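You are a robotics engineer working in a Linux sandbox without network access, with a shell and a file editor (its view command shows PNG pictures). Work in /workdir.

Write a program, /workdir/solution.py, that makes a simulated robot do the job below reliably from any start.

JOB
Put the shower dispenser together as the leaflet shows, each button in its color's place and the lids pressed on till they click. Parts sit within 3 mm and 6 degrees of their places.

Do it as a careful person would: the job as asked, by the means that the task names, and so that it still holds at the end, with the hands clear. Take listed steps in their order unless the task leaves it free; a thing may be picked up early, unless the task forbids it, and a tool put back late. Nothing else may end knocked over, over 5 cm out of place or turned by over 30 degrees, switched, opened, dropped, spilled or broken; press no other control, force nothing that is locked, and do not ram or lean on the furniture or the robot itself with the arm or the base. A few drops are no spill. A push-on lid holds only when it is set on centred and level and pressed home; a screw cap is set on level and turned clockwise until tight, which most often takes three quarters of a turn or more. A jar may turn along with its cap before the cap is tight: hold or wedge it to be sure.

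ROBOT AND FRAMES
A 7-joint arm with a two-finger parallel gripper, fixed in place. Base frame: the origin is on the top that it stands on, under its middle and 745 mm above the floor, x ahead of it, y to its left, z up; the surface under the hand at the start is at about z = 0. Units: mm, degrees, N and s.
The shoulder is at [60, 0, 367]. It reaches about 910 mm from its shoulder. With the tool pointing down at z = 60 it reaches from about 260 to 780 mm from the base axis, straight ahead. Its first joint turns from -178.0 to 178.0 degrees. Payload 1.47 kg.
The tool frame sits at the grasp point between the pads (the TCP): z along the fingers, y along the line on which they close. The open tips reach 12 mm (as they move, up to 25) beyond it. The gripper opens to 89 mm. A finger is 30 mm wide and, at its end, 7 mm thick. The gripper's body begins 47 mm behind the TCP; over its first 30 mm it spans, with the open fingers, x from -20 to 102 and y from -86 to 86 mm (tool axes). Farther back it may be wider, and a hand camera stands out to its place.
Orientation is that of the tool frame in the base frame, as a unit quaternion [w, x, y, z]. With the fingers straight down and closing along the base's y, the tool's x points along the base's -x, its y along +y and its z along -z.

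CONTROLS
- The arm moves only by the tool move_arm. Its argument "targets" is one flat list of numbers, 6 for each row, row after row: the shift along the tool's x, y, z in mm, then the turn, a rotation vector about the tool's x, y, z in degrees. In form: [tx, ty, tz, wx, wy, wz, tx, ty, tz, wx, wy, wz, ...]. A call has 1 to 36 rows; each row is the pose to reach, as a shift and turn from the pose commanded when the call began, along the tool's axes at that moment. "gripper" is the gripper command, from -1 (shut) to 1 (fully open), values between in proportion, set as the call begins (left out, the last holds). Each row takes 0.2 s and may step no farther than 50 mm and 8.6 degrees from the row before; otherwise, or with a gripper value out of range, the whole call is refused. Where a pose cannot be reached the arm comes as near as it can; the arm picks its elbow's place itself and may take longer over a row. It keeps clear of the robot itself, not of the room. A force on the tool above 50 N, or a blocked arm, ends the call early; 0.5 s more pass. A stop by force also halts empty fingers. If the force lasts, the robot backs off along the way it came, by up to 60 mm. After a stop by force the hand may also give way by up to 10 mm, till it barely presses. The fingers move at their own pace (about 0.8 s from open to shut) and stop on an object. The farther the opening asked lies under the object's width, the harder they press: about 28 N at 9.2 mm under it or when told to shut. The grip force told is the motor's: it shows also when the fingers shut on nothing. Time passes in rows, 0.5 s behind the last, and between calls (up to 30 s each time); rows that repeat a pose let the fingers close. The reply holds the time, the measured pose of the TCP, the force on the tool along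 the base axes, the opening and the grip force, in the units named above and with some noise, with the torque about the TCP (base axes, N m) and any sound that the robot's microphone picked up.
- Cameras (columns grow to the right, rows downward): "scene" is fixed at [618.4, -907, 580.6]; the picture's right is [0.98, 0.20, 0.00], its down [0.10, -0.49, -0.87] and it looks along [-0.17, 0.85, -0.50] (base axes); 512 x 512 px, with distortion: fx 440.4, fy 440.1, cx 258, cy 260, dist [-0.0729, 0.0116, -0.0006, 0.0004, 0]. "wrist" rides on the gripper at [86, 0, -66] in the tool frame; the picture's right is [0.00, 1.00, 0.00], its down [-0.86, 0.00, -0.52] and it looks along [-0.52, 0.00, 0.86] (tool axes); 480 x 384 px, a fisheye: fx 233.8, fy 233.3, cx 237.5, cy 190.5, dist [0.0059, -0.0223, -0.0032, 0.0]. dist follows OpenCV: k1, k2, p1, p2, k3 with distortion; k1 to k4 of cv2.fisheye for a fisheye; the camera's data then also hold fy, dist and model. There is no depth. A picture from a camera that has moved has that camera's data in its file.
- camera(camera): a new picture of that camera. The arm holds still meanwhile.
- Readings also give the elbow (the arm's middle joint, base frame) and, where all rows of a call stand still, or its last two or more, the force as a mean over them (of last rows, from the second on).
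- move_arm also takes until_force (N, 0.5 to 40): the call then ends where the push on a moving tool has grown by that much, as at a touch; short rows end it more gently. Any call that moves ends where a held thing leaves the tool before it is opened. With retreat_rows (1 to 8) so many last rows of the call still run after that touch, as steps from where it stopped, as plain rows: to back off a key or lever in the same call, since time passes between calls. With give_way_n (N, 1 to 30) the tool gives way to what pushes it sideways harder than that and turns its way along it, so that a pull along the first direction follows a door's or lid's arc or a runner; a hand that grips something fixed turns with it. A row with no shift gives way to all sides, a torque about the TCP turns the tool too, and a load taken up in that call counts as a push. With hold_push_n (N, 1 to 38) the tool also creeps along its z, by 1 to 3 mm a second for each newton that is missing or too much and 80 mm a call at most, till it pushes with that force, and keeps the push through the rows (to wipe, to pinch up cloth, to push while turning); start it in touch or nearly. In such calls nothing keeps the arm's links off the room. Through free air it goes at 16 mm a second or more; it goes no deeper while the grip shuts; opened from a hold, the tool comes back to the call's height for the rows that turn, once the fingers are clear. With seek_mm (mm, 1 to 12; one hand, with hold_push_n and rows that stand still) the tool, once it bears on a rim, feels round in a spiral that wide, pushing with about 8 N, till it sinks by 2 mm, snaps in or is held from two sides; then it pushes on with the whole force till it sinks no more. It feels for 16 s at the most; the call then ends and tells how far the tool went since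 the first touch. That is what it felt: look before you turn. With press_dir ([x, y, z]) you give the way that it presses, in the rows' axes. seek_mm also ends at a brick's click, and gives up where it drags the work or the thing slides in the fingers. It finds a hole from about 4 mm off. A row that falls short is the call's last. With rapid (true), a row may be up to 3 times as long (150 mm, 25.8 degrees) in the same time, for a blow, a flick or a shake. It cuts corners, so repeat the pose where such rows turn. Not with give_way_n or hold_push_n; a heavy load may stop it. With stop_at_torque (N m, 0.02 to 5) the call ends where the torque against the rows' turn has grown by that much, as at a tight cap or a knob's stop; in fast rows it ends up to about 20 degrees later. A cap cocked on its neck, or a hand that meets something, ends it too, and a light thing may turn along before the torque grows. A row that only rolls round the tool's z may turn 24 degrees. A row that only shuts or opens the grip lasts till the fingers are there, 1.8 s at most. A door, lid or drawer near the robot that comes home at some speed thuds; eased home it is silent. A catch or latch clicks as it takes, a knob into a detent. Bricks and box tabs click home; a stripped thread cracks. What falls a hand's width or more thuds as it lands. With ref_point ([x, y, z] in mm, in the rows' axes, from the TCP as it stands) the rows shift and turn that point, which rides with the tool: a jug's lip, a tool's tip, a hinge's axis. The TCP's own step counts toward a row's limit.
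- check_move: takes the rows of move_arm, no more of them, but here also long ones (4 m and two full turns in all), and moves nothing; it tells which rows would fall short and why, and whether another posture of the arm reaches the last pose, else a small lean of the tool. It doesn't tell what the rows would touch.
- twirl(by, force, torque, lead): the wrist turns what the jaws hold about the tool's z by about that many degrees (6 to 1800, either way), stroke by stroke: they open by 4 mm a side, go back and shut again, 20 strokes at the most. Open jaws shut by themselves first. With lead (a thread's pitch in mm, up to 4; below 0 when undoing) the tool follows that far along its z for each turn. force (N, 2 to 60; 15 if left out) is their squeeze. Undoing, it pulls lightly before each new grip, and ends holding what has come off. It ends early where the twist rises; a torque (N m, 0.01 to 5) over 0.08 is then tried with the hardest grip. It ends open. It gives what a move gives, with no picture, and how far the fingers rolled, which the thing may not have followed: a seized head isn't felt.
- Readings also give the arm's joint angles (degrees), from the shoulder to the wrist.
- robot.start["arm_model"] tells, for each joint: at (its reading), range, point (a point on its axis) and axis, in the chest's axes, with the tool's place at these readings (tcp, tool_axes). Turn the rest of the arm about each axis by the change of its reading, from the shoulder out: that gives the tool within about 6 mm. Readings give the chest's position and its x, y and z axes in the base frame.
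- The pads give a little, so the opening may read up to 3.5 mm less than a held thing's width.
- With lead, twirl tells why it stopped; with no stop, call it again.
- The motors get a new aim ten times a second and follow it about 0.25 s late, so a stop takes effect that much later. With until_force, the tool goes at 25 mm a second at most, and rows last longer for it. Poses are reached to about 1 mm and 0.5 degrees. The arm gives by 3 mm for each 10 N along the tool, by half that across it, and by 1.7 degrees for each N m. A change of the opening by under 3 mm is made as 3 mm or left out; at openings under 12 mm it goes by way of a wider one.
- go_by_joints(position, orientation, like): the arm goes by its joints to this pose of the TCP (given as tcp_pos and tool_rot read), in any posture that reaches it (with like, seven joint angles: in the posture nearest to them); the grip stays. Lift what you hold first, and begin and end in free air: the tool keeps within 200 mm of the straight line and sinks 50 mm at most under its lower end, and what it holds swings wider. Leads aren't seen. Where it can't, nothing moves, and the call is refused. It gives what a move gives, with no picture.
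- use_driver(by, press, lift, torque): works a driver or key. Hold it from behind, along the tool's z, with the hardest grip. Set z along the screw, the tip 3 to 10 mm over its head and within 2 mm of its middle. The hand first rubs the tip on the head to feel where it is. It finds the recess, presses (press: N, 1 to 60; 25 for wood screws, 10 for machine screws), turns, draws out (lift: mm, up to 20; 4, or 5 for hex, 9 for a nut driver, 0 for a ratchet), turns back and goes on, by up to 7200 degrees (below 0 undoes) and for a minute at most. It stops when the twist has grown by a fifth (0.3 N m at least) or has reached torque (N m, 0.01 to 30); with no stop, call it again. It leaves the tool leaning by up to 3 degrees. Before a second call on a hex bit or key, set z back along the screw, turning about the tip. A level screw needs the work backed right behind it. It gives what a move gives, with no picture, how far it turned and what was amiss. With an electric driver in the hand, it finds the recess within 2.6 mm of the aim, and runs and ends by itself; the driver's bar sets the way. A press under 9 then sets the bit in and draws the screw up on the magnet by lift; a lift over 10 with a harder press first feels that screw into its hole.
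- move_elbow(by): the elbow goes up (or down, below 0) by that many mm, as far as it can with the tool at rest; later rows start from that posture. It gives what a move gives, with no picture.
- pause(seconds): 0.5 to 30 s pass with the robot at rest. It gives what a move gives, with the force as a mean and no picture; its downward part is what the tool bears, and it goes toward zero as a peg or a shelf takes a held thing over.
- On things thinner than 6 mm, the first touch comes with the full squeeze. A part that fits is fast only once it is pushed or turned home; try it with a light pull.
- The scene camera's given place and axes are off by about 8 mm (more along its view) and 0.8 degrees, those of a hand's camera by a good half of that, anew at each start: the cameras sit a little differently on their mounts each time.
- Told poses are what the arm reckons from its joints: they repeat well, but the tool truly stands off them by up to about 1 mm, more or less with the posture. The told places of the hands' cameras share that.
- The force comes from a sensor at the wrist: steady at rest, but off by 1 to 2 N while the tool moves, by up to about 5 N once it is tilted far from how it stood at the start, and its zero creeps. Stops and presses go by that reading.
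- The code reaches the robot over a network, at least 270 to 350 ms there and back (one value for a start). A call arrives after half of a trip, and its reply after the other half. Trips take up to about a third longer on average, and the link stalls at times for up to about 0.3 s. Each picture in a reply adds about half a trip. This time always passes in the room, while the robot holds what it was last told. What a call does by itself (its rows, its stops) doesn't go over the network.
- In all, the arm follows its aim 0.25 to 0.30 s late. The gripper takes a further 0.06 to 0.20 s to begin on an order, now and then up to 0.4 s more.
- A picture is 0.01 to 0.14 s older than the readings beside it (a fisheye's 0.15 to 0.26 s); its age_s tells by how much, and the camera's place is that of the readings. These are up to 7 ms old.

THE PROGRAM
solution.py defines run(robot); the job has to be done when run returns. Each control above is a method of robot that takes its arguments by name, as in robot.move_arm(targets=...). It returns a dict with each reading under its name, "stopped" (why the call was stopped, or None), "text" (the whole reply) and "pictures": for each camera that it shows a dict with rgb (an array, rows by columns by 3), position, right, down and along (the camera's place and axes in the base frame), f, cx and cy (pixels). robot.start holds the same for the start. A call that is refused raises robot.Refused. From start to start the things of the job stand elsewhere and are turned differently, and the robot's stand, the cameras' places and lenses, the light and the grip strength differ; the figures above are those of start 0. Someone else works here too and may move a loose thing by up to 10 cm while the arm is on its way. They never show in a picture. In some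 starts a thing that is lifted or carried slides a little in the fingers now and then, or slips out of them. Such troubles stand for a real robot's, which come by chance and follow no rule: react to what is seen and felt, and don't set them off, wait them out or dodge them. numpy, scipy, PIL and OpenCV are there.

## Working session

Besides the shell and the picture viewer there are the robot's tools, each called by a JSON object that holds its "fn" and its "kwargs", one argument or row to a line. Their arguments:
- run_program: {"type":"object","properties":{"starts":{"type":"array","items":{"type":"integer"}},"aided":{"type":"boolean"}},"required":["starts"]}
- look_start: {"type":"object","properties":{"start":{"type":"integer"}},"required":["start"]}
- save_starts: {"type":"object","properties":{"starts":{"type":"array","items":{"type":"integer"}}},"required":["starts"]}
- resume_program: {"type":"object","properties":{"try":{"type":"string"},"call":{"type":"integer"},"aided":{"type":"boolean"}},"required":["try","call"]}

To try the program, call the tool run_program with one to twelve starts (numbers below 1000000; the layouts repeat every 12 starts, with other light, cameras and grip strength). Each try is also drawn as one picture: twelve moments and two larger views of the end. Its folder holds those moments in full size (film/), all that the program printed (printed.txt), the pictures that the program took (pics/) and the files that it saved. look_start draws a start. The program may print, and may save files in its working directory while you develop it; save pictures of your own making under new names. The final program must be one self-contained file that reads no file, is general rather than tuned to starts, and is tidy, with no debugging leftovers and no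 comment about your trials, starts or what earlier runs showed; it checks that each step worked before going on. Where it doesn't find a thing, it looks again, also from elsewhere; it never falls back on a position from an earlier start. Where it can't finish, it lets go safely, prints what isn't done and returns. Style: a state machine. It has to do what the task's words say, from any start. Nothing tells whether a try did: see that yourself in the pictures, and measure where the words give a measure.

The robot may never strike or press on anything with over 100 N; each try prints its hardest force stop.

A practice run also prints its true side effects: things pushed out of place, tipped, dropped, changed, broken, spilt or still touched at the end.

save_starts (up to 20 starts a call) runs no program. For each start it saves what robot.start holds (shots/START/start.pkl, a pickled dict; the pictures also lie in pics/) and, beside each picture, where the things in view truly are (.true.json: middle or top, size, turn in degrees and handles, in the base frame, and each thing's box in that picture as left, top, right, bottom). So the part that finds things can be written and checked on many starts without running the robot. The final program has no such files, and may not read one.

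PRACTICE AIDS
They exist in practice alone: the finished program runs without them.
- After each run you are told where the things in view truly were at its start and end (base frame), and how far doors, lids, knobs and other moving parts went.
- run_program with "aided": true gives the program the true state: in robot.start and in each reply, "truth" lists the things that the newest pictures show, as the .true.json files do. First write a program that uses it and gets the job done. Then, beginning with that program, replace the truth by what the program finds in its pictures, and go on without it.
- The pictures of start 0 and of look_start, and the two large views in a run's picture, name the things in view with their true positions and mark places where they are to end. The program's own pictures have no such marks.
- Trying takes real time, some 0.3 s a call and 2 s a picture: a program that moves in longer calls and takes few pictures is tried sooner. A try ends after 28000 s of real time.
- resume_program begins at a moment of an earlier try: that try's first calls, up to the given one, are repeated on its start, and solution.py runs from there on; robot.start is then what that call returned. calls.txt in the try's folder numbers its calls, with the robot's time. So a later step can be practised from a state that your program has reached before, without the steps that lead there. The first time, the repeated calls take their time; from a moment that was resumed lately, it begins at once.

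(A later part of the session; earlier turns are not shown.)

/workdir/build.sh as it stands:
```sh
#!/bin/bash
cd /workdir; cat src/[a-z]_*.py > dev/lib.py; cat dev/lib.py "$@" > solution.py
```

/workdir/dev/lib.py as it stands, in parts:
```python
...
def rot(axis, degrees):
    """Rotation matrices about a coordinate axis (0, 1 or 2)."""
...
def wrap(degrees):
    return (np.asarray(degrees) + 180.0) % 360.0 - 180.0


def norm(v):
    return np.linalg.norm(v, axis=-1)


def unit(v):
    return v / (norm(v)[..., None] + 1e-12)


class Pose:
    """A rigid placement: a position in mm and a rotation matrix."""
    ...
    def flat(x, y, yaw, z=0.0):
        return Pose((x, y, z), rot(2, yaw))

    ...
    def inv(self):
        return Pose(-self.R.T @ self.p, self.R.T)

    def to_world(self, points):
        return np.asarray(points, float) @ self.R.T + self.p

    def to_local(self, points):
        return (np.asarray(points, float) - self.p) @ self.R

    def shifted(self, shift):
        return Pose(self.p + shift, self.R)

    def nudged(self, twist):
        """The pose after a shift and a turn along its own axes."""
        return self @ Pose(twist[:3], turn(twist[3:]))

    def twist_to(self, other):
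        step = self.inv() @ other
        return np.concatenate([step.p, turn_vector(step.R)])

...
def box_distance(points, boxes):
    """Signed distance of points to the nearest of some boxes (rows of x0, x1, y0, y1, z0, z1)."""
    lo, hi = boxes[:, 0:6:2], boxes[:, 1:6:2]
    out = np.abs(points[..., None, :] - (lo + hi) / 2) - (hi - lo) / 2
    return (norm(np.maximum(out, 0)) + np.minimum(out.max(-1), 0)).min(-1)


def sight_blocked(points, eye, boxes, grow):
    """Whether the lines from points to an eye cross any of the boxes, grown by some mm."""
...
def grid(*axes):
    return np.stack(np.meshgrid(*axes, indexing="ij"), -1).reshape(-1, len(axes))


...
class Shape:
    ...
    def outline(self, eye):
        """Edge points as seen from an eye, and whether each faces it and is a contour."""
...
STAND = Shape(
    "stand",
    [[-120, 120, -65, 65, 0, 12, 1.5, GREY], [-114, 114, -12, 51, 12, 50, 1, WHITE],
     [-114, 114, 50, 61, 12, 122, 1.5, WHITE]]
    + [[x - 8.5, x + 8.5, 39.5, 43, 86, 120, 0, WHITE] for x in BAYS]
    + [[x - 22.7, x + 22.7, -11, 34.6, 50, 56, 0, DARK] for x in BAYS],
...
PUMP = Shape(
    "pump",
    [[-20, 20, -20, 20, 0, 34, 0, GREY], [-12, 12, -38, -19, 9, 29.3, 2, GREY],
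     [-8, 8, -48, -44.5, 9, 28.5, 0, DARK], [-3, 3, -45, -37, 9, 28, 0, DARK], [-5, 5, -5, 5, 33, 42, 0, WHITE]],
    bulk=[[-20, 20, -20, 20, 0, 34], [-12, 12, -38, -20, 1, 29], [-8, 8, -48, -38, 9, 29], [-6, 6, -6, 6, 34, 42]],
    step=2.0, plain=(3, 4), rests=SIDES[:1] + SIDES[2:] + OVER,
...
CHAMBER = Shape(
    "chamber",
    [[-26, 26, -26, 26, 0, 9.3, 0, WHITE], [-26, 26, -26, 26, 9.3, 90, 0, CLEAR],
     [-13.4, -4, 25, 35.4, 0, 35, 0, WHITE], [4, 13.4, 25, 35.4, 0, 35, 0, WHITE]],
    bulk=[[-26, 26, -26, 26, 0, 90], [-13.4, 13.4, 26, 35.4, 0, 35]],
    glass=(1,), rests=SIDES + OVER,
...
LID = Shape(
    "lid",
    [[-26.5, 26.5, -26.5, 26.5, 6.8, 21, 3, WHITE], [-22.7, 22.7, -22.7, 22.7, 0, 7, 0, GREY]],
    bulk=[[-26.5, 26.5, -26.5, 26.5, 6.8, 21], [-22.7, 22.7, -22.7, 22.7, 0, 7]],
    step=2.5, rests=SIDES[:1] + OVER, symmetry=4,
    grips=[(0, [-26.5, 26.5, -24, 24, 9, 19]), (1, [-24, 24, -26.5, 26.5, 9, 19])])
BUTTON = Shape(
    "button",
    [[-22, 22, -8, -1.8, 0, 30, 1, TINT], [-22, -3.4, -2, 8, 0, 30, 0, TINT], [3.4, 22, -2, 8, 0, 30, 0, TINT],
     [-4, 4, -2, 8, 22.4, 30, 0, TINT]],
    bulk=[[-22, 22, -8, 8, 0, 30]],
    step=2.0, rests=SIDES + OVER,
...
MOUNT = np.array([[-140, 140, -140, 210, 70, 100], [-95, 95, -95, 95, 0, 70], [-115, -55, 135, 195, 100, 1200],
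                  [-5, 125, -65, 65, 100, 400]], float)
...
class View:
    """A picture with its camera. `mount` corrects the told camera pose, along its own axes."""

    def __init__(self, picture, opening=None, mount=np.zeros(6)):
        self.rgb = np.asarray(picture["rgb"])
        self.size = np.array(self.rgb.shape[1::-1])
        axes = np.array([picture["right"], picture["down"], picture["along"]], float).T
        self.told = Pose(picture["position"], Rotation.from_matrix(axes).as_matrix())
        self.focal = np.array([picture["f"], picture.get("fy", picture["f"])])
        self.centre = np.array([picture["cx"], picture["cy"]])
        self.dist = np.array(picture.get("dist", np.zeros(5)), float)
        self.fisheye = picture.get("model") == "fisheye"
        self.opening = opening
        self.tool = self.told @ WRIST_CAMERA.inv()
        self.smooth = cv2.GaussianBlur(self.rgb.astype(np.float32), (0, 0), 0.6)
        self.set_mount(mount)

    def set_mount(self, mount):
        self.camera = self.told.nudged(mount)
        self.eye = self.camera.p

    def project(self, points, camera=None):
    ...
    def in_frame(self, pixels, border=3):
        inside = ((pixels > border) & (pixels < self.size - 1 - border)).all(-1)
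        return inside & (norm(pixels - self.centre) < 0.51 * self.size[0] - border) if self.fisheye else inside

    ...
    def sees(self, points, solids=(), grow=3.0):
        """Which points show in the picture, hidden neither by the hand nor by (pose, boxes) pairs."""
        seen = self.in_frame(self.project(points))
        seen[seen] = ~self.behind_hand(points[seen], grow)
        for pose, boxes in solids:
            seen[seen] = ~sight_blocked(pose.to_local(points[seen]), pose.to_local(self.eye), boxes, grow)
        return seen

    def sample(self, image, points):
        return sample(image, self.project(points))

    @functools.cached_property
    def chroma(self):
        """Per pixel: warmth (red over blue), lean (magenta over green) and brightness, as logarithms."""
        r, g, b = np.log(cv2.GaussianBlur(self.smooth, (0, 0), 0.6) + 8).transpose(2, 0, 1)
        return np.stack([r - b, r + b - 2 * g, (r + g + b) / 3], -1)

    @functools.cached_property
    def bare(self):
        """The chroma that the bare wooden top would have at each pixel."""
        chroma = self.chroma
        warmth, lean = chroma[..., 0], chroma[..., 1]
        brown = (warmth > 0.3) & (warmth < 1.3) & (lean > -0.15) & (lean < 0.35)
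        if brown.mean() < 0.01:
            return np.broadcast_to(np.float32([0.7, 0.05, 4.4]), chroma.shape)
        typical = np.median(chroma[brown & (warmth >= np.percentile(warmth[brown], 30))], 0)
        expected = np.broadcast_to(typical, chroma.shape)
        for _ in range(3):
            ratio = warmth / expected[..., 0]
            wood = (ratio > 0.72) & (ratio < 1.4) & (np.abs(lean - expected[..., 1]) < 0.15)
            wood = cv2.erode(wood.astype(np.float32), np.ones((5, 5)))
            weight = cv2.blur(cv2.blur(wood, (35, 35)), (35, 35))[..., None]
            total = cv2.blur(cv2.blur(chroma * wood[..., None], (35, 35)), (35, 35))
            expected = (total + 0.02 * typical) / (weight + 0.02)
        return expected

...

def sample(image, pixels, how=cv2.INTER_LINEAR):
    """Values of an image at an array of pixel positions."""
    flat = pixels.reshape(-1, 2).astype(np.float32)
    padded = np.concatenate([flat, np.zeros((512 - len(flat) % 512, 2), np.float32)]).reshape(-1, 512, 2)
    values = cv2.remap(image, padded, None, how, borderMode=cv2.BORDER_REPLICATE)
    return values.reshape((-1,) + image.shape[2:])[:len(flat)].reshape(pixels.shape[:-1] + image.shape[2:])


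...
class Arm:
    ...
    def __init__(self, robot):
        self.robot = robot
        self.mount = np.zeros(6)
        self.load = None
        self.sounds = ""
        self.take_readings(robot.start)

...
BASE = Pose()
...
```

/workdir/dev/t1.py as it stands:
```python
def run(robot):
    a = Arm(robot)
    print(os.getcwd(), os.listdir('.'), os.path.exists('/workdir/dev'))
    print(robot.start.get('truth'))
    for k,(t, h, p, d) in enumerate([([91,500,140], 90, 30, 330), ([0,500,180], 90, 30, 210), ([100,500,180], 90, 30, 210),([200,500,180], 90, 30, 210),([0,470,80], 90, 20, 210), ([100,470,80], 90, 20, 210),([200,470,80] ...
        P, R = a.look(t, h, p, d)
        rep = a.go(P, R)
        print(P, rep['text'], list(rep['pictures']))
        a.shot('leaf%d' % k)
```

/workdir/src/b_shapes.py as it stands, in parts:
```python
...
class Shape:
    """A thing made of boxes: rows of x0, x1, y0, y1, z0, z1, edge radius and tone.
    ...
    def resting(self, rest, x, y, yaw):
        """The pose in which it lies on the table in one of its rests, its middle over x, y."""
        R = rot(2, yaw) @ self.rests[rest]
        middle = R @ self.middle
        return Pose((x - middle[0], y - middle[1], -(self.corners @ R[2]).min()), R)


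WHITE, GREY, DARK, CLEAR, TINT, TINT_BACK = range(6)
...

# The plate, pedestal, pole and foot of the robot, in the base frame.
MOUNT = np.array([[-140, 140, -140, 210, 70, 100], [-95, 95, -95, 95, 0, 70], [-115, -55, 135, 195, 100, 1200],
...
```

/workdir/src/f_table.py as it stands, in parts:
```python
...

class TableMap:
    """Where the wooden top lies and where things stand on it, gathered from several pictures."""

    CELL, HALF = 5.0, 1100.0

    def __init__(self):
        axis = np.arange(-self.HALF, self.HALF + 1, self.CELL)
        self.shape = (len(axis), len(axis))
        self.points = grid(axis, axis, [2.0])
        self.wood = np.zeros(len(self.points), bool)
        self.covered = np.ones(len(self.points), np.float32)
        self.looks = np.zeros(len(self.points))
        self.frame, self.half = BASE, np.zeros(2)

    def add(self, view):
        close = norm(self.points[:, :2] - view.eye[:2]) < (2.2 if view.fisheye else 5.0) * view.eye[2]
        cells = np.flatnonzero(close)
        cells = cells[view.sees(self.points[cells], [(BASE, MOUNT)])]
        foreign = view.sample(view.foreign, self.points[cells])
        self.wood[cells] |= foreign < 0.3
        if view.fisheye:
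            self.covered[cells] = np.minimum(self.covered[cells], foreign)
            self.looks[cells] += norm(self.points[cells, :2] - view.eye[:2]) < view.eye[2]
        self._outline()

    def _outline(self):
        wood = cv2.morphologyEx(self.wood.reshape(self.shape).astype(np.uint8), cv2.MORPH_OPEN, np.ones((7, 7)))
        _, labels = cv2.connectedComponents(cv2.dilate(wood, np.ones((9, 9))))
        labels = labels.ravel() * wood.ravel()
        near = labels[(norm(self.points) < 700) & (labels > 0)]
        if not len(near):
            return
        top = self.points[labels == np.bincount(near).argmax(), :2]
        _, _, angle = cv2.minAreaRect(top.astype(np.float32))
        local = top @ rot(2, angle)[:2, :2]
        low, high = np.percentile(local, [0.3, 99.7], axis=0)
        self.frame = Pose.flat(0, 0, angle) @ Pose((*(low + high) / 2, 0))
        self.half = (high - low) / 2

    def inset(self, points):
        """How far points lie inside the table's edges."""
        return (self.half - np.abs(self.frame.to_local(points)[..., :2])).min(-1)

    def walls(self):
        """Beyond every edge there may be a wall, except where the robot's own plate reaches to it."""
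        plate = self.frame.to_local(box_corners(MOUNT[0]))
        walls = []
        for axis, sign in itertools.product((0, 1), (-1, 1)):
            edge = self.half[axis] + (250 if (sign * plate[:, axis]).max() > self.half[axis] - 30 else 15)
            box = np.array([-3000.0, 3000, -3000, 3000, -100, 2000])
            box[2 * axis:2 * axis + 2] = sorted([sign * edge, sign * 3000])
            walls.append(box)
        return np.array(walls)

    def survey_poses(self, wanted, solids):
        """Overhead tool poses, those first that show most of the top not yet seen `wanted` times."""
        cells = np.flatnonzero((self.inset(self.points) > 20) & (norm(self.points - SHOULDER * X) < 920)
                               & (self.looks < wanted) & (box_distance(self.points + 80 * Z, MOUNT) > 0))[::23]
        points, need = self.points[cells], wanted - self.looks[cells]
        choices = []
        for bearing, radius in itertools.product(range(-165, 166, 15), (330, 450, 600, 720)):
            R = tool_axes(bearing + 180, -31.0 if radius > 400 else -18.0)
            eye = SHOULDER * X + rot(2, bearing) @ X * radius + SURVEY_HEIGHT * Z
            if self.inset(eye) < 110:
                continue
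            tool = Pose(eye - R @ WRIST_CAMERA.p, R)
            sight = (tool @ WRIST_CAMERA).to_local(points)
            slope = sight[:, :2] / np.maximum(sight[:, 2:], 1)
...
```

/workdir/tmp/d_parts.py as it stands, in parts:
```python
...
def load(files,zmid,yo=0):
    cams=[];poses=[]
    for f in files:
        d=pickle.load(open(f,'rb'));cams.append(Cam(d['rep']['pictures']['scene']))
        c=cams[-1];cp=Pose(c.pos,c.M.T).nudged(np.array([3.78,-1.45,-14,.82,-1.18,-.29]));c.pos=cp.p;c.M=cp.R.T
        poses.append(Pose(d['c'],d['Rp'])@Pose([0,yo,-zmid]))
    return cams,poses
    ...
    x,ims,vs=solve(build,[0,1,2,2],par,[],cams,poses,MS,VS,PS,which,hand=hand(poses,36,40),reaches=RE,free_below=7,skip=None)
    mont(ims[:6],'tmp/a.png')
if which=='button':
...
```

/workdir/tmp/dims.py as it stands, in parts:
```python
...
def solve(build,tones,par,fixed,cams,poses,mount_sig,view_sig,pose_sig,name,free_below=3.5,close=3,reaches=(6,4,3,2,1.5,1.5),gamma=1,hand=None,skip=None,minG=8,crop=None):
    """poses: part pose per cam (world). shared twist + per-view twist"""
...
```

```bash
cd /workdir; export OMP_NUM_THREADS=1; python - <<'E'
import re
s=open('src/c_view.py').read()
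s=s.replace('''    def __init__(self, picture, opening=None, mount=np.zeros(6)):
''','''    def __init__(self, picture, opening=None, mount=np.zeros(7)):
''')
s=s.replace('''    """A picture with its camera. `mount` corrects the told camera pose, along its own axes."""''',
'''    """A picture with its camera.

    `mount` corrects the told camera pose along its own axes; its seventh number is how many
    pixels a bright area spills over a black one."""''')
s=s.replace('''        self.camera = self.told.nudged(mount)
''','''        self.mount = mount
        self.camera = self.told.nudged(mount[:6])
''')
old=s[s.index('    @functools.cached_property\n    def foreign'):s.index('def sample(image')]
new='''    @functools.cached_property
    def foreign(self):
        """Per pixel, from 0 where it shows bare wood to 1 where it shows something else."""
        ratio = self.chroma[..., 0] / self.bare[..., 0]
        _, lean, brightness = (self.chroma - self.bare).transpose(2, 0, 1)
        signs = [(0.85 - ratio) / 0.3, (ratio - 1.3) / 0.3, (np.abs(lean) - 0.12) / 0.15, (brightness - 0.3) / 0.25]
        return np.clip(np.max(signs, 0), 0, 1).astype(np.float32)

    @functools.cached_property
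    def vivid(self):
        """Per pixel, from 0 for wood and greys to 1 for a strong colour."""
        warmth, lean = self.chroma[..., 0], self.chroma[..., 1] - self.bare[..., 1]
        signs = [(warmth / self.bare[..., 0] - 1.25) / 0.3, (np.abs(lean) - 0.2) / 0.2, (-warmth - 0.4) / 0.3]
        return np.clip(np.max(signs, 0), 0, 1).astype(np.float32)


'''
s=s.replace(old,new)
open('src/c_view.py','w').write(s)
s=open('src/e_arm.py').read()
s=s.replace('self.mount = np.zeros(6)','self.mount = np.zeros(7)')
open('src/e_arm.py','w').write(s)
E
cat > src/g_fit.py <<'E'


# ---------------------------------------------------------------- fitting shapes to edges

ON_TABLE = np.array([10.0, 10.0, 0.4, 0.15, 0.15, 15.0])
MOUNT_SPREAD = np.array([4.0, 4.0, 5.0, 0.5, 0.5, 0.5, 1.0])
VIEW_SPREAD = np.array([0.3, 0.3, 0.3, 0.05, 0.05, 0.05])


class Marks:
    """The edges found in a picture, within `reach` pixels of where a shape's own edges should show."""

    def __init__(self, view, shape, pose, reach, solids=()):
        eye = pose.to_local(view.eye)
        points, facing, contour = shape.outline(eye)
        shown = np.flatnonzero(facing)
        shown = shown[~sight_blocked(shape.point[shown], eye, shape.opaque, -0.15)]
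        shown = shown[view.sees(pose.to_world(points[shown]), solids, grow=1.5)]
        pixels = view.project(pose.to_world(points[shown]))
        along = view.project(pose.to_world(points[shown] + shape.tangent[shown])) - pixels
        normal = unit(along)[:, ::-1] * [1, -1]
        keep = (norm(along) > 0.25 * view.focal[0] / norm(points[shown] - eye)) & view.in_frame(pixels, reach + 3)
        keep &= ~self._crowded(pixels, normal, shape.edge[shown], contour[shown])
        self.view, self.index = view, shown[keep]
        self.points, self.normal, self.contour = points[self.index], normal[keep], contour[self.index]
        self.offset, self.strength, self.contrast = self._search(view.smooth, pixels[keep], self.normal, reach)
        self.found = pixels[keep] + self.normal * self.offset[:, None]

    @staticmethod
    def _crowded(pixels, normal, edge, contour):
        """Marks too close beside another edge to be told from it; a contour prevails over a crease."""
        crowded = np.zeros(len(pixels), bool)
        a, b = cKDTree(pixels).query_pairs(5.0, output_type="ndarray").T
        gap = np.abs(((pixels[a] - pixels[b]) * normal[a]).sum(1))
        beside = (edge[a] != edge[b]) & (np.abs((normal[a] * normal[b]).sum(1)) > 0.8) & (gap < 2.5)
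        crowded[a[beside & ~contour[a]]] = crowded[b[beside & ~contour[b]]] = True
        return crowded

    @staticmethod
    def _search(image, pixels, normal, reach):
        steps = np.arange(-reach - 2, reach + 2.01, 0.25)
        line = pixels[:, None] + normal[:, None] * steps[:, None]
        aside = (normal[:, ::-1] * [1, -1])[:, None]
        profile = sum(sample(image, line + k * aside, cv2.INTER_CUBIC) for k in (-1, 0, 1)) / 3
        slope, steps = norm(profile[:, 4:] - profile[:, :-4]), steps[2:-2]
        peaks = (slope[:, 1:-1] >= slope[:, :-2]) & (slope[:, 1:-1] > slope[:, 2:]) & (np.abs(steps[1:-1]) <= reach)
        merit = peaks * slope[:, 1:-1] * np.exp(-1.1 * (steps[1:-1] / reach) ** 2)
        rows, best = np.arange(len(pixels))[:, None], merit.argmax(1)[:, None] + 1
        window = np.clip(best + np.arange(-5, 6), 0, len(steps) - 1)
        weight = np.maximum(slope[rows, window] - 0.5 * slope[rows, best], 0) + 1e-9
        sides = profile[rows, np.clip(best + [-5, 9], 0, len(steps) + 3)].mean(-1) + 10
        strength = slope[rows, best][:, 0] / (sides.mean(1) + 30) * (merit.max(1) > 0)
        return (weight * steps[window]).sum(1) / weight.sum(1), strength, (sides[:, 1] - sides[:, 0]) / sides.sum(1)

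    @property
    def weight(self):
        return np.clip((self.strength - 0.04) / 0.2, 0, 1)

    @property
    def agreement(self):
        """Per mark, from 0 to 1: how clearly an edge shows right where it should."""
        miss = self.offset + self.view.mount[6] * self.contrast
        return np.clip((self.strength - 0.03) / 0.09, 0, 1) * np.exp(-0.5 * (miss / 0.9) ** 2)

    def linearise(self, pose, camera, spill):
        """Residuals in pixels, their gradients by the marks' places, and those places."""
        world = pose.to_world(self.points)
        moved = self.view.project(world[:, None] + np.vstack([np.zeros(3), 0.1 * np.eye(3)]), camera)
        across = ((moved - self.found[:, None]) * self.normal[:, None]).sum(-1)
        return across[:, 0] - spill * self.contrast, (across[:, 1:] - across[:, :1]) / 0.1, world


def twist_gradient(gradient, world, frame):
    """Gradients by a shift and a turn of points along the axes of a frame."""
    local = gradient @ frame.R
    return np.hstack([local, np.radians(np.cross(frame.to_local(world), local))])


def agreement(shape, pose, views, solids=()):
    """The share of a shape's visible contours that show in the pictures, and how many marks there are."""
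    marks = [Marks(view, shape, pose, 2.0, solids) for view in views]
    values = np.concatenate([m.agreement[m.contour] for m in marks])
    return values.sum() / (len(values) + 3), len(values)


def fit(shape, pose, views, solids=(), spread=ON_TABLE, frame=None, reaches=(5, 3, 2, 1.5), calibrate=False):
    """The pose that lays a shape's edges best on those in the pictures.

    It may shift and turn along the axes of `frame` by about `spread`. With `calibrate` the
    camera's mount is fitted too, and set in the views."""
    frame = frame or Pose(pose.to_world(shape.middle) * [1, 1, 0])
    relative, mount = frame.inv() @ pose, views[0].mount
    prior = np.concatenate([np.zeros(6), mount * (not calibrate), np.zeros(6 * len(views))])
    spreads = np.concatenate([spread, MOUNT_SPREAD if calibrate else [1e-3] * 6 + [0.2],
                              np.tile(VIEW_SPREAD if len(views) > 1 else [1e-3] * 6, len(views))])
    x = np.concatenate([np.zeros(6), mount, np.zeros(6 * len(views))])
    for reach in reaches:
        marks = [Marks(view, shape, frame.nudged(x[:6]) @ relative, reach, solids) for view in views]
        for _ in range(3):
            moved = frame.nudged(x[:6])
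            matrix, vector = np.diag(spreads ** -2.0), (x - prior) / spreads ** 2
            for k, mark in enumerate(marks):
                columns = np.r_[0:13, 13 + 6 * k:19 + 6 * k]
                camera = mark.view.told.nudged(x[6:12]).nudged(x[columns[13:]])
                residual, gradient, world = mark.linearise(moved @ relative, camera, x[12])
                by_camera = -twist_gradient(gradient, world, camera)
                J = np.hstack([twist_gradient(gradient, world, moved), by_camera, -mark.contrast[:, None], by_camera])
                weight = mark.weight / (1 + (residual / (0.4 * reach)) ** 2) ** 2
                matrix[np.ix_(columns, columns)] += J.T @ (J * weight[:, None])
                vector[columns] += J.T @ (weight * residual)
            x = x - np.linalg.solve(matrix, vector)
        if calibrate:
            for view in views:
                view.set_mount(x[6:13])
    return frame.nudged(x[:6]) @ relative
E
cat > dev/viz.py <<'E'
import sys; sys.path.insert(0,'/workdir/dev')
from lib import *
import pickle, json, time, glob
np.set_printoptions(precision=2,suppress=True,linewidth=170)
def draw(view,shape,pose,solids=(),size=400,pad=20,text=None):
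    m=Marks(view,shape,pose,2.0,solids); uv=view.project(pose.to_world(m.points))
    cs=view.project(pose.to_world(shape.corners)); cs=np.clip(cs,0,view.size)
    c=(cs.min(0)+cs.max(0))/2;k=size/(np.ptp(cs,axis=0).max()+pad);A=np.array([[k,0,size/2-k*c[0]],[0,k,size/2-k*c[1]]])
    im=cv2.warpAffine(view.rgb[:,:,::-1].copy(),A,(size,size),flags=cv2.INTER_CUBIC)
    for p,a in zip(uv*k+A[:,2],m.agreement): cv2.circle(im,(int(p[0]*16),int(p[1]*16)),18,(0,220,0) if a>.5 else (0,0,255),-1,cv2.LINE_AA,4)
    if text: cv2.putText(im,text,(4,16),0,0.5,(0,255,255),1,cv2.LINE_AA)
    return im
def mont(ims,f='tmp/a.png',n=4):
    ims=list(ims)
    while len(ims)%n: ims.append(ims[0]*0)
    cv2.imwrite(f,np.vstack([np.hstack(ims[i:i+n]) for i in range(0,len(ims),n)]))
KINDS={'dispenser stand':(STAND,0),'pump':(PUMP,14),'soap chamber':(CHAMBER,-5),'chamber lid':(LID,0)}
def truth_pose(t):
    shape,dy=KINDS.get(t['name'],(BUTTON,0))
    return shape,Pose.flat(*t['centre'][:2],t['yaw'])@Pose((0,dy,0))
def truth(s):
    out={}
    for f in sum([glob.glob(f'/workdir/shots/{k}/pics/*.true.json') for k in range(s%12,32,12)],[]):
        for t in json.load(open(f))['things']: out[(t['name'],*t['centre'])]=t
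    return list(out.values())
E
./build.sh; cat > tmp/m.py <<'E'
import sys; sys.path.insert(0,'dev')
from viz import *
ims=[]
for s in range(12):
    raw=pickle.load(open(f'runs/011_start{s}/survey.pkl','rb'))
    views=[View(p,88.8) for p in raw[1:]]
    T=[t for t in truth(s) if t['name']=='dispenser stand'][0]
    _,P=truth_pose(T); t0=time.time()
    Q=fit(STAND,P,views,[(BASE,MOUNT)],reaches=(8,6,4,3,2,1.5),calibrate=True)
    print(s,len(truth(s)),P.twist_to(Q),views[0].mount,agreement(STAND,Q,views),round(time.time()-t0,1))
    if s==7: ims=[draw(v,STAND,Q) for v in views]
mont(ims)
E
python tmp/m.py
```

```text
0 13 [-0.2   1.14 -0.02  0.11 -0.1  -0.12] [ 1.23  5.87  3.14 -0.13  0.13 -0.15  0.73] (np.float64(0.6980370647315546), 2157) 0.4
1 13 [-0.3   1.05 -0.01  0.28 -0.01  0.05] [-0.97 -1.66  8.32  0.51  0.07  0.19  0.73] (np.float64(0.7074564093759226), 2646) 0.4
2 14 [-1.44 -3.04  0.01  0.04 -0.01 -0.5 ] [-0.52 -0.81  1.56 -0.02  0.33  0.22  1.18] (np.float64(0.7011001773558938), 379) 0.1
3 13 [-0.53  2.75 -0.08  0.13  0.05  0.12] [-3.54  3.44 -0.59  0.16  0.22 -0.36 -0.61] (np.float64(0.6584244720622047), 1675) 0.3
4 14 [ 0.98 -1.01 -0.12  0.12 -0.18 -0.41] [  4.    -0.98 -10.28  -0.03   0.1    0.05   1.39] (np.float64(0.6349787958256762), 2174) 0.4
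5 14 [ 0.37  0.14 -0.05  0.33 -0.01 -0.42] [-3.15  3.9  -6.34 -0.02 -0.01 -0.14  0.87] (np.float64(0.6971403021261877), 1874) 0.3
6 14 [-0.29 -0.57 -0.05  0.04  0.08  0.31] [-3.65  2.8  -4.35  0.36  0.46 -0.1   0.8 ] (np.float64(0.7103845496112048), 1906) 0.3
7 13 [-1.11  0.42 -0.06  0.03  0.09  0.49] [-0.65 -4.26  7.7   0.09  0.06  0.09  0.47] (np.float64(0.7414316257223109), 2729) 0.4
8 14 [ 0.57  1.31 -0.04  0.3   0.09 -0.17] [ 0.86  4.57  6.17  0.38 -0.3  -0.29 -0.04] (np.float64(0.7001453138090876), 2067) 0.3
9 14 [ 0.57  0.99  0.15  0.18 -0.05  0.43] [-0.78  2.42 -0.68 -0.02 -0.47 -0.15  0.78] (np.float64(0.7260485795313011), 2503) 0.4
10 13 [ 2.08  2.07 -0.07  0.11  0.05 -0.67] [ 0.16  1.04  2.51  0.3  -0.05 -0.25 -0.03] (np.float64(0.6066047031185372), 1968) 0.3
11 12 [-0.38 -0.12  0.17  0.12  0.11  0.6 ] [-0.26 -0.18 12.83  0.13  0.1  -0.17  0.43] (np.float64(0.7372213863062604), 2058) 0.3
```

```bash
cd /workdir; export OMP_NUM_THREADS=1; sed -i 's/MOUNT_SPREAD = np.array(\[4.0, 4.0, 5.0,/MOUNT_SPREAD = np.array([4.0, 4.0, 7.0,/' src/g_fit.py; ./build.sh; cat > tmp/m.py <<'E'
import sys; sys.path.insert(0,'dev')
from viz import *
ims=[]
for s in (4,5,6,9):
    raw=pickle.load(open(f'runs/011_start{s}/survey.pkl','rb'))
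    views=[View(p,88.8) for p in raw[1:]]
    T=[t for t in truth(s) if t['name']=='dispenser stand'][0]
    _,P=truth_pose(T)
    Q=fit(STAND,P,views,[(BASE,MOUNT)],reaches=(8,6,4,3,2,1.5),calibrate=True)
    T=[t for t in truth(s) if t['name']=='leaflet'][0]
    for L in (285,291,297):
        sh=Shape('leaflet',[[-210,210,0,2,0,L,0,WHITE]],[[-210,210,0,2,0,L]],step=8)
        F=Pose.flat(*T['centre'][:2],T['yaw']); P=F@Pose((0,-96,2),rot(0,-25))
        R=fit(sh,P,views,[(BASE,MOUNT),(Q,STAND.bulk)],spread=np.array([5,5,3,3,.3,2.]),frame=P,reaches=(8,6,4,3,2,1.5))
        print(s,L,F.twist_to(R),agreement(sh,R,views))
    if s==5: ims=[draw(v,sh,R) for v in views]
mont(ims)
E
python tmp/m.py
```

```text
4 285 [  0.87 -94.22   4.94 -29.25  -0.05  -0.68] (np.float64(0.9641955946599876), 463)
4 291 [  0.88 -94.22   4.96 -29.25  -0.06  -0.68] (np.float64(0.9637026197428881), 464)
4 297 [  0.88 -94.23   4.98 -29.26  -0.06  -0.68] (np.float64(0.9654297716935316), 460)
5 285 [  0.23 -94.83   3.79 -29.46   0.05   0.01] (np.float64(0.8735794431513745), 468)
5 291 [  0.18 -94.46   1.93 -28.97   0.04   0.01] (np.float64(0.8318080318251554), 472)
5 297 [  0.25 -94.57   2.78 -29.25   0.     0.  ] (np.float64(0.8641636718030988), 469)
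6 285 [ -0.53 -94.71   4.79 -29.21   0.05   0.44] (np.float64(0.8845962658092311), 618)
6 291 [ -0.49 -94.87   5.39 -29.33   0.05   0.44] (np.float64(0.8990883620928805), 605)
6 297 [ -0.53 -94.59   4.49 -29.17   0.03   0.44] (np.float64(0.9115440411926868), 588)
9 285 [  0.85 -96.65   4.12 -29.9    0.01  -0.23] (np.float64(0.8774142894621315), 743)
9 291 [  0.92 -96.62   3.92 -29.76   0.03  -0.21] (np.float64(0.8699353269930545), 741)
9 297 [  0.99 -96.15   2.34 -29.26   0.04  -0.2 ] (np.float64(0.8478736495548763), 738)
```

View /workdir/tmp/a.png

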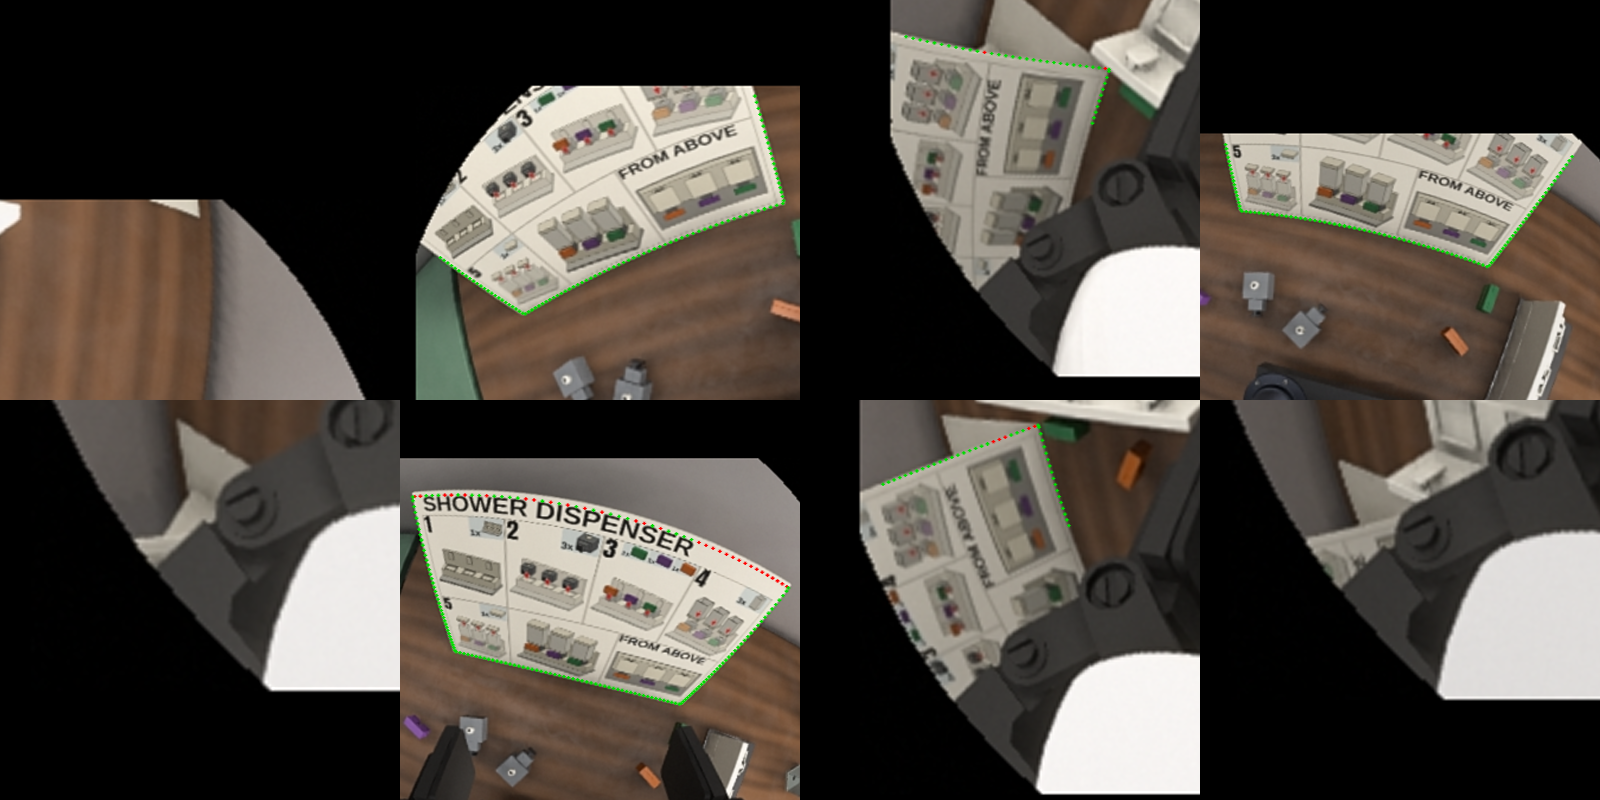

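```bash
cd /workdir; export OMP_NUM_THREADS=1; cat > tmp/m.py <<'E'
import sys; sys.path.insert(0,'dev')
from viz import *
ims=[]
for s in (11,7,5,9,10):
    raw=pickle.load(open(f'runs/011_start{s}/survey.pkl','rb'))
    views=[View(p,88.8) for p in raw[1:]]
    T=[t for t in truth(s) if t['name']=='dispenser stand'][0]
    _,P=truth_pose(T)
    Q=fit(STAND,P,views,[(BASE,MOUNT)],reaches=(8,6,4,3,2,1.5),calibrate=True)
    for v in views:
        ax=np.arange(-250,250.); g=grid(ax,ax,[100.])
        plate=grid(np.arange(-130,140,20),np.arange(-130,200,20),[100.])
        if v.sees(plate).mean()<0.72: continue
        im=v.sample(v.rgb,g).reshape(500,500,3)[...,::-1]; im=(255*(im/255.)**0.55).astype(np.uint8); im=np.rot90(im).copy()
        for k in range(-200,201,50):
            for j in range(-200,201,50): cv2.drawMarker(im,(k+250,249-j),(0,255,255),cv2.MARKER_CROSS,5 if k or j else 15)
        cv2.putText(im,f'{s} {v.eye.round()}',(4,16),0,0.5,(0,255,255),1,cv2.LINE_AA)
        ims.append(im)
print(len(ims)); mont(ims[:6],n=3)
E
python tmp/m.py
```

```text
3
```

View /workdir/tmp/a.png

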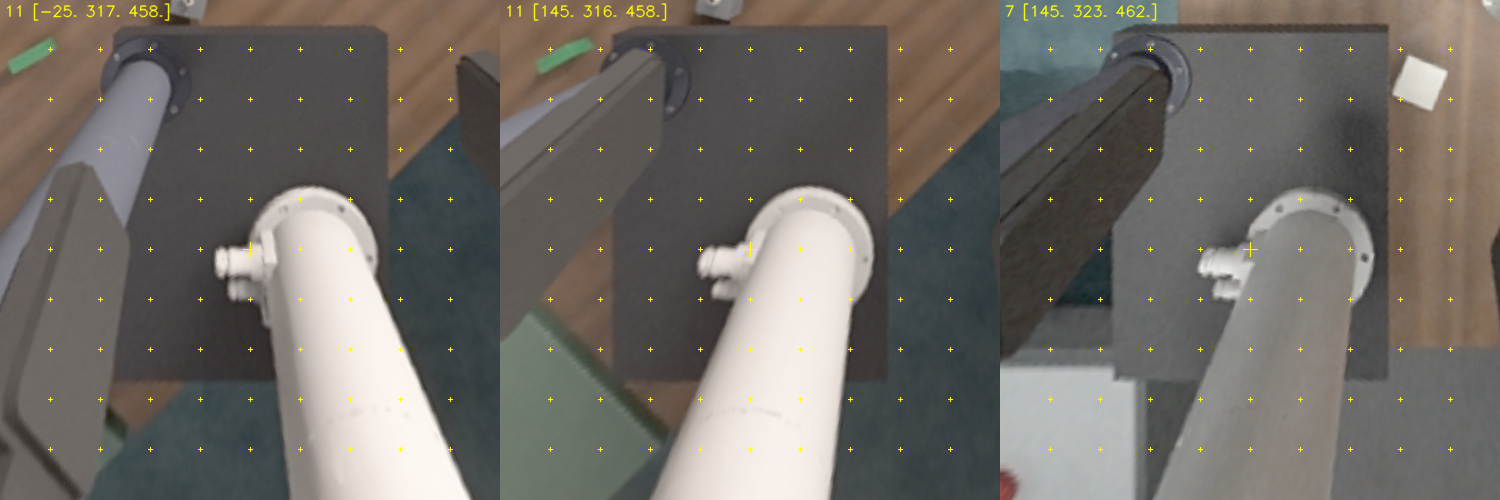

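```bash
cd /workdir; export OMP_NUM_THREADS=1; python - <<'E'
s=open('src/b_shapes.py').read()
old=s[s.index("# The plate, pedestal"):]
new='''LEAFLET = Shape("leaflet", [[-210, 210, 0, 2, 0, 301, 0, WHITE]], bulk=[[-212, 212, -2, 30, -3, 304]], step=8.0)
LEAFLET_ON_EASEL = Pose((0, 1, 4), rot(0, -30))
EASEL = np.array([[-212, 212, 0, 200, 0, 10], [-212, 212, 80, 200, 0, 130], [-212, 212, 130, 200, 0, 265]], float)

# The robot's plate, pedestal, pole with its flange, and foot, in the base frame.
MOUNT = np.array([[-137, 138, -131, 216, 70, 100], [-95, 95, -95, 95, 0, 70], [-128, -78, 147, 197, 100, 1200],
                  [-146, -60, 129, 215, 100, 110], [-35, 123, -63, 63, 100, 170], [0, 120, -60, 60, 170, 400]], float)
'''
s=s.replace(old,new)
open('src/b_shapes.py','w').write(s)

s=open('src/f_table.py').read()
old=s[s.index("class TableMap:"):s.index("    def inset(")]
new='''class TableMap:
    """Where the wooden top lies and where things stand on it, gathered from several pictures."""

    CELL, HALF = 5.0, 1100.0

    def __init__(self):
        axis = np.arange(-self.HALF, self.HALF + 1, self.CELL)
        self.shape = (len(axis), len(axis))
        self.points = grid(axis, axis, [2.0])
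        self.wood = np.zeros(len(self.points), bool)
        self.frame, self.half = BASE, np.zeros(2)
        self.forget()

    def forget(self):
        """Drops what is known of the things on the top."""
        self.covered = np.ones(len(self.points), np.float32)
        self.looks = np.zeros(len(self.points))

    def add(self, view, solids):
        slant = norm(self.points[:, :2] - view.eye[:2]) / view.eye[2]
        cells = np.flatnonzero(slant < (2.2 if view.fisheye else 5.0))
        cells = cells[view.sees(self.points[cells], solids)]
        self.wood[cells] |= view.sample(view.foreign, self.points[cells]) < 0.3
        if view.fisheye:
            cells = cells[slant[cells] < 1.2]
            foreign = view.sample(cv2.dilate(view.foreign, np.ones((3, 3))), self.points[cells])
            self.covered[cells] = np.minimum(self.covered[cells], foreign)
            self.looks[cells] += 1
        self._outline()

    def _outline(self):
        wood = cv2.morphologyEx(self.wood.reshape(self.shape).astype(np.uint8), cv2.MORPH_OPEN, np.ones((7, 7)))
        _, labels = cv2.connectedComponents(cv2.dilate(wood, np.ones((9, 9))))
        labels = labels.ravel() * wood.ravel()
        near = labels[(norm(self.points) < 700) & (labels > 0)]
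        if not len(near):
            return
        top = self.points[labels == np.bincount(near).argmax(), :2]
        _, _, angle = cv2.minAreaRect(top.astype(np.float32))
        local = top @ rot(2, angle)[:2, :2]
        low, high = np.percentile(local, [0.3, 99.7], axis=0)
        self.frame = Pose.flat(0, 0, angle) @ Pose((*(low + high) / 2, 0))
        self.half = (high - low) / 2

    def match(self, inside, outside, free):
        """The pose at which the box `inside` lies best on covered, `free` cells and the box `outside` on wood."""
        known = (self.looks > 0) & (self.inset(self.points) > 0)
        covered = np.where(known, np.where(free, 2 * self.covered - 1, -1), 0).astype(np.float32).reshape(self.shape)
        wood = np.where(known, 1 - self.covered, 0).astype(np.float32).reshape(self.shape)
        axis = np.arange(-280, 281, self.CELL)
        offsets, best = grid(axis, axis, [1.0]), (-np.inf, None)
        for yaw in range(0, 360, 3):
            core, rim = (box_distance(offsets @ rot(2, yaw), np.array([[*box, 0, 2.0]])) < 0 for box in (inside, outside))
            kernels = [(k / k.sum()).astype(np.float32).reshape(len(axis), -1) for k in (core, rim & ~core)]
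            score = (cv2.filter2D(covered, -1, kernels[0]) + 0.5 * cv2.filter2D(wood, -1, kernels[1])).ravel()
            if score.max() > best[0]:
                best = score.max(), Pose.flat(*self.points[score.argmax(), :2], yaw)
        return best[1]

'''
s=s.replace(old,new)
open('src/f_table.py','w').write(s)
E
cat > src/h_find.py <<'E'


# ---------------------------------------------------------------- finding things

KIT = (PUMP, BUTTON, CHAMBER, LID)


def clearest(views, point, solids, count):
    """The pictures that show a point on the table from nearest by."""
    around = point + grid([-25, 25], [-25, 25], [15])
    showing = [view for view in views if view.sees(around, solids).mean() > 0.7]
    return sorted(showing, key=lambda view: norm((view.eye - point) * [1.5, 1.5, 1]))[:count]


class Patch:
    """A picture laid flat around a spot on the table, to try silhouettes on."""

    CELL, LEVEL, SIZE, SLIDE = 1.5, 20.0, 200, 16

    def __init__(self, view, spot, solids):
        self.eye, self.spot = view.eye, spot
        axis = (np.arange(self.SIZE) - self.SIZE / 2) * self.CELL
        points = grid(axis, axis, [self.LEVEL]) + [*spot[:2], 0]
        seen = view.sees(points[::2], solids, grow=1.0).repeat(2)
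        foreign, vivid = view.sample(view.foreign, points), view.sample(view.vivid, points)
        self.evidence = [(np.where(seen, value - 0.6, -0.03)).astype(np.float32).reshape(self.SIZE, -1)
                         for value in (foreign - vivid, 0.55 * foreign + 0.45 * vivid - 0.35 * (foreign - vivid))]

    def scores(self, shape, pose):
        """The area in mm^2 that speaks for the shape's silhouette, for small shifts of the pose."""
        corners = pose.to_world(shape.corners)
        flat = self.eye[:2] + (corners - self.eye)[:, :2] * (self.LEVEL - self.eye[2]) / (corners[:, 2:] - self.eye[2])
        pixels = np.clip((flat - self.spot[:2]) / self.CELL + self.SIZE / 2, self.SLIDE, self.SIZE - self.SLIDE - 2)
        low, high = pixels.min(0).astype(int), pixels.max(0).astype(int) + 2
        mask = np.zeros(high - low, np.float32)
        for box in ((pixels - low)[:, ::-1] * 16).astype(np.int32).reshape(-1, 8, 2):
            cv2.fillConvexPoly(mask, cv2.convexHull(box), 1.0, cv2.LINE_4, 4)
        (r0, c0), (r1, c1) = low - self.SLIDE, high + self.SLIDE
        return cv2.matchTemplate(self.evidence[shape is BUTTON][r0:r1, c0:c1], mask, cv2.TM_CCORR) * self.CELL ** 2


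def guesses(patches, shape, rest):
    """The best poses of a shape in one of its rests, one for each quarter turn, with their scores."""
    found, spot = [], patches[0].spot
    for yaw in range(0, 360 // (shape.symmetry if rest == 0 else 1), 10):
        pose = shape.resting(rest, spot[0], spot[1], yaw)
        scores = sum(patch.scores(shape, pose) for patch in patches) / len(patches)
        shift = (np.array(np.unravel_index(scores.argmax(), scores.shape)) - Patch.SLIDE) * Patch.CELL
        found.append((float(scores.max()), pose.shifted([*shift, 0])))
    best = int(np.argmax([score for score, _ in found]))
    quarters = [[found[(best + quarter + k) % len(found)] for k in (-1, 0, 1)] for quarter in range(0, len(found), 9)]
    return [max(quarter, key=lambda guess: guess[0]) for quarter in quarters]
E
./build.sh; cat > tmp/m.py <<'E'
import sys; sys.path.insert(0,'dev')
from viz import *
for s in [0,1,3,4,5,6,7,8,9,10,11]:
    raw=pickle.load(open(f'runs/011_start{s}/survey.pkl','rb'))
    views=[View(p,88.8) for p in raw[1:]]
    t=TableMap(); S=[(BASE,MOUNT)]; t.add(View(raw[0]),S)
    for v in views: t.add(v,S)
    t0=time.time()
    E=t.match([-205,205,0,130],[-235,235,-30,60],np.ones(len(t.points),bool))
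    free=box_distance(E.to_local(t.points),np.array([[-220,220,0,400,0,10.]]))>0
    P=t.match([-120,120,-65,65],[-140,140,-85,85],free)
    t1=time.time()
    res=[]
    for yaw in (0,180):
        for v in views: v.set_mount(np.zeros(7))
        Q=fit(STAND,P@Pose.flat(0,0,yaw),views,S,reaches=(8,6,4,3,2,1.5),calibrate=True)
        res.append((agreement(STAND,Q,views,S)[0],Q,views[0].mount))
    a,Q,m=max(res,key=lambda r:r[0])
    for v in views: v.set_mount(m)
    S.append((Q,STAND.bulk))
    L=fit(LEAFLET,E@LEAFLET_ON_EASEL,views,S,reaches=(8,6,4,3,2,1.5))
    TT=truth(s); T=[x for x in TT if x['name']=='dispenser stand'][0]
    print(s,'stand',[round(r[0],2) for r in res],truth_pose(T)[1].twist_to(P)[[0,1,5]],truth_pose(T)[1].twist_to(Q)[[0,1,5]],'leaflet',E.twist_to(L@LEAFLET_ON_EASEL.inv())[[0,1,5]],round(agreement(LEAFLET,L,views,S)[0],2),round(t1-t0,1))
    S.append((L,LEAFLET.bulk))
    for T in TT:
        if T['name'] in('dispenser stand','leaflet'): continue
        shape,P=truth_pose(T); spot=np.array([*T['centre'][:2],0])+[6,-5,0]; t0=time.time()
        vs=clearest(views,spot,S,3)
        if not vs: print('  unseen',T['name'],spot); continue
        pa=[Patch(v,spot,S) for v in vs]
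        G={k.name:guesses(pa,k,0) for k in KIT}
        best=max(G,key=lambda k:G[k][0][0]); sc=sorted([round(G[k][0][0]) for k in G])[::-1]
        ag=[]
        for score,g in G[shape.name]:
            f=fit(shape,g,vs,S,reaches=(3,2,1.5)); ag.append((round(score),round(agreement(shape,f,vs,S)[0],2),int(wrap(f.yaw-P.yaw))))
        if best!=shape.name or sc[1]>0.85*sc[0] or (shape in (PUMP,CHAMBER) and abs(ag[0][2])>10) or s==7: print('  ',T['name'],len(vs),best,sc,ag,round(time.time()-t0,2))
E
python tmp/m.py 2>&1 | sed 's/np.float64//g'
```

```text
0 stand [(0.27), (0.62)] [  4.24   4.24 180.  ] [ 0.07  4.83 -0.41] leaflet [-1.95 -1.68 -0.65] 0.75 3.1
   pump 3 pump [1222, 1040, 67, -509] [(1222, (0.68), 0), (878, (0.56), 89), (940, (0.33), -173), (779, (0.42), -90)] 0.53
   pump 3 pump [1052, 915, -480, -883] [(1052, (0.54), -1), (708, (0.29), 87), (853, (0.28), -166), (676, (0.31), -99)] 0.53
1 stand [(0.71), (0.29)] [-0.84  3.05 -3.  ] [-0.31  1.05  0.05] leaflet [ 2.63  3.84 -1.35] 0.95 3.2
3 stand [(0.36), (0.66)] [   0.    0. -180.] [-0.52  2.74  0.12] leaflet [13.9  -1.9   0.75] 0.79 3.1
4 stand [(0.63), (0.3)] [-1.41  0.    0.  ] [ 1.   -1.   -0.41] leaflet [13.43  6.49  0.39] 0.92 3.0
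5 stand [(0.7), (0.29)] [ 4.1  -2.86 -1.  ] [ 0.39  0.14 -0.42] leaflet [-17.46  -0.03  -1.03] 0.96 3.1
   pump 3 pump [1080, 955, -511, -714] [(1080, (0.74), 0), (723, (0.27), 106), (879, (0.37), -164), (770, (0.51), -89)] 0.51
6 stand [(0.71), (0.35)] [ 2.79 -4.15  0.  ] [-0.28 -0.57  0.31] leaflet [ 6.51  4.25 -0.63] 0.89 3.1
   pump 3 pump [1190, 1029, 496, -406] [(1190, (0.8), 0), (1055, (0.56), 90), (952, (0.5), 179), (897, (0.32), -84)] 0.5
7 stand [(0.26), (0.74)] [  -2.04   -9.26 -174.  ] [-1.19  0.45  0.5 ] leaflet [-2.97 -1.19 -0.98] 0.9 3.2
   pump 3 pump [989, 877, 252, -419] [(989, (0.89), 0), (775, (0.66), 89), (854, (0.38), -178), (560, (0.57), -90)] 0.53
   orange button 3 button [495, -807, -1230, -3078] [(495, (0.92), 0), (-20, (0.16), 89), (484, (0.8), 179), (-25, (0.14), -81)] 0.53
   soap chamber 3 chamber [1963, 1191, 1098, -416] [(1963, (0.58), 0), (1942, (0.53), 89), (1878, (0.51), 179), (1901, (0.49), -90)] 0.59
   pump 3 pump [1031, 850, -386, -447] [(1031, (0.77), 0), (629, (0.51), 89), (854, (0.38), -165), (637, (0.31), -75)] 0.56
   purple button 3 button [473, -1650, -1752, -3746] [(473, (0.89), 0), (-26, (0.19), 96), (463, (0.83), -179), (-20, (0.17), -83)] 0.49
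   soap chamber 3 chamber [2671, 1332, 1317, -495] [(2671, (0.64), 0), (2544, (0.54), 90), (2600, (0.58), -179), (2568, (0.55), -89)] 0.6
   pump 3 pump [1052, 834, -126, -451] [(1052, (0.8), 0), (529, (0.51), 89), (850, (0.34), 164), (569, (0.54), -90)] 0.55
   green button 3 button [376, -865, -1207, -2049] [(376, (0.74), 0), (-130, (0.24), 107), (374, (0.71), -179), (-122, (0.28), -69)] 0.49
   soap chamber 3 chamber [2149, 1261, 1152, -406] [(2149, (0.63), 0), (2012, (0.57), 90), (1996, (0.6), 179), (2112, (0.57), -90)] 0.58
   chamber lid 3 lid [1210, 873, -448, -624] [(1210, (0.68), 179)] 0.41
   chamber lid 3 lid [1191, 837, -455, -640] [(1191, (0.68), 89)] 0.39
   chamber lid 3 lid [1172, 837, -136, -417] [(1172, (0.71), -179)] 0.39
8 stand [(0.3), (0.7)] [ -0.31  -5.99 177.  ] [ 0.59  1.3  -0.17] leaflet [15.84 -1.47  1.16] 0.81 3.1
9 stand [(0.33), (0.73)] [ -1.86   2.13 179.  ] [0.56 0.99 0.43] leaflet [8.58 1.34 0.79] 0.94 3.1
10 stand [(0.61), (0.3)] [ 1.   -0.03  1.  ] [ 2.08  2.07 -0.67] leaflet [-12.27   5.1   -0.09] 0.73 3.0
   pump 2 pump [1101, 950, 185, -403] [(1101, (0.78), 0), (666, (0.52), 89), (897, (0.39), 176), (624, (0.55), -89)] 0.36
  unseen green button [-155.  175.    0.]
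11 stand [(0.32), (0.74)] [ -2.54  -3.25 179.  ] [-0.38 -0.11  0.6 ] leaflet [-1.38 -5.14 -0.93] 0.93 3.1
```

```bash
cd /workdir; export OMP_NUM_THREADS=1; cat > tmp/m.py <<'E'
import sys; sys.path.insert(0,'dev')
from viz import *
ims=[]
M=np.array([-3.2,3.6,-5.3,0,0,-0.14,0.8])
TT=truth(5)
for kind,shape in (('button',BUTTON),('chamber',CHAMBER)):
  for f in sorted(glob.glob(f'runs/00[56]_start5/{kind}_[0-9p]*.pkl'))[:8 if kind=='button' else 4]:
    d=pickle.load(open(f,'rb'))
    pic=d if 'rgb' in d else d.get('pic') or d['pictures']['wrist']
    v=View(pic,88.8,M)
    c=v.camera.p+v.camera.R[:,2]*(v.camera.p[2]-15)/-v.camera.R[2,2]
    T=min([t for t in TT if kind in t['name'] and 'lid' not in t['name']],key=lambda t:norm(np.array(t['centre'])-c))
    P=fit(shape,truth_pose(T)[1],[v],reaches=(4,3,2,1.5))
    ims.append(draw(v,shape,P,size=330,text=f[5:]+' %.2f'%agreement(shape,P,[v])[0]))
    print(f,truth_pose(T)[1].twist_to(P),P.to_local(v.eye))
mont(ims)
E
python tmp/m.py
```

```text
Traceback (most recent call last):
  File "/workdir/tmp/m.py", line 9, in <module>
    pic=d if 'rgb' in d else d.get('pic') or d['pictures']['wrist']
                                             ~^^^^^^^^^^^^
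KeyError: 'pictures'
```

```bash
cd /workdir; export OMP_NUM_THREADS=1; python -c "
import pickle
d=pickle.load(open('runs/005_start5/button_0.pkl','rb'));print({k:type(v) for k,v in d.items()})"; grep -n "def save\|pickle" -A3 dev/base.py | head -30
```

```text
{'rep': <class 'dict'>, 'Rp': <class 'numpy.ndarray'>, 'c': <class 'numpy.ndarray'>, 'W': <class 'numpy.ndarray'>, 'dist': <class 'int'>}
1:import numpy as np, cv2, json, pickle, os, time
2-from scipy.spatial.transform import Rotation as Rot
3-
4-def quat_to_R(q):
--
53:            pickle.dump(rep, open(name + '.pkl', 'wb'))
54-        return rep
```

```bash
cd /workdir; export OMP_NUM_THREADS=1; sed -i "s/    pic=d if.*/    pic=d.get('rep',d)['pictures']['wrist']/" tmp/m.py; python tmp/m.py
```

```text
Traceback (most recent call last):
  File "/workdir/tmp/m.py", line 9, in <module>
    pic=d.get('rep',d)['pictures']['wrist']
        ~~~~~~~~~~~~~~~~~~~~~~~~~~^^^^^^^^^
KeyError: 'wrist'
```

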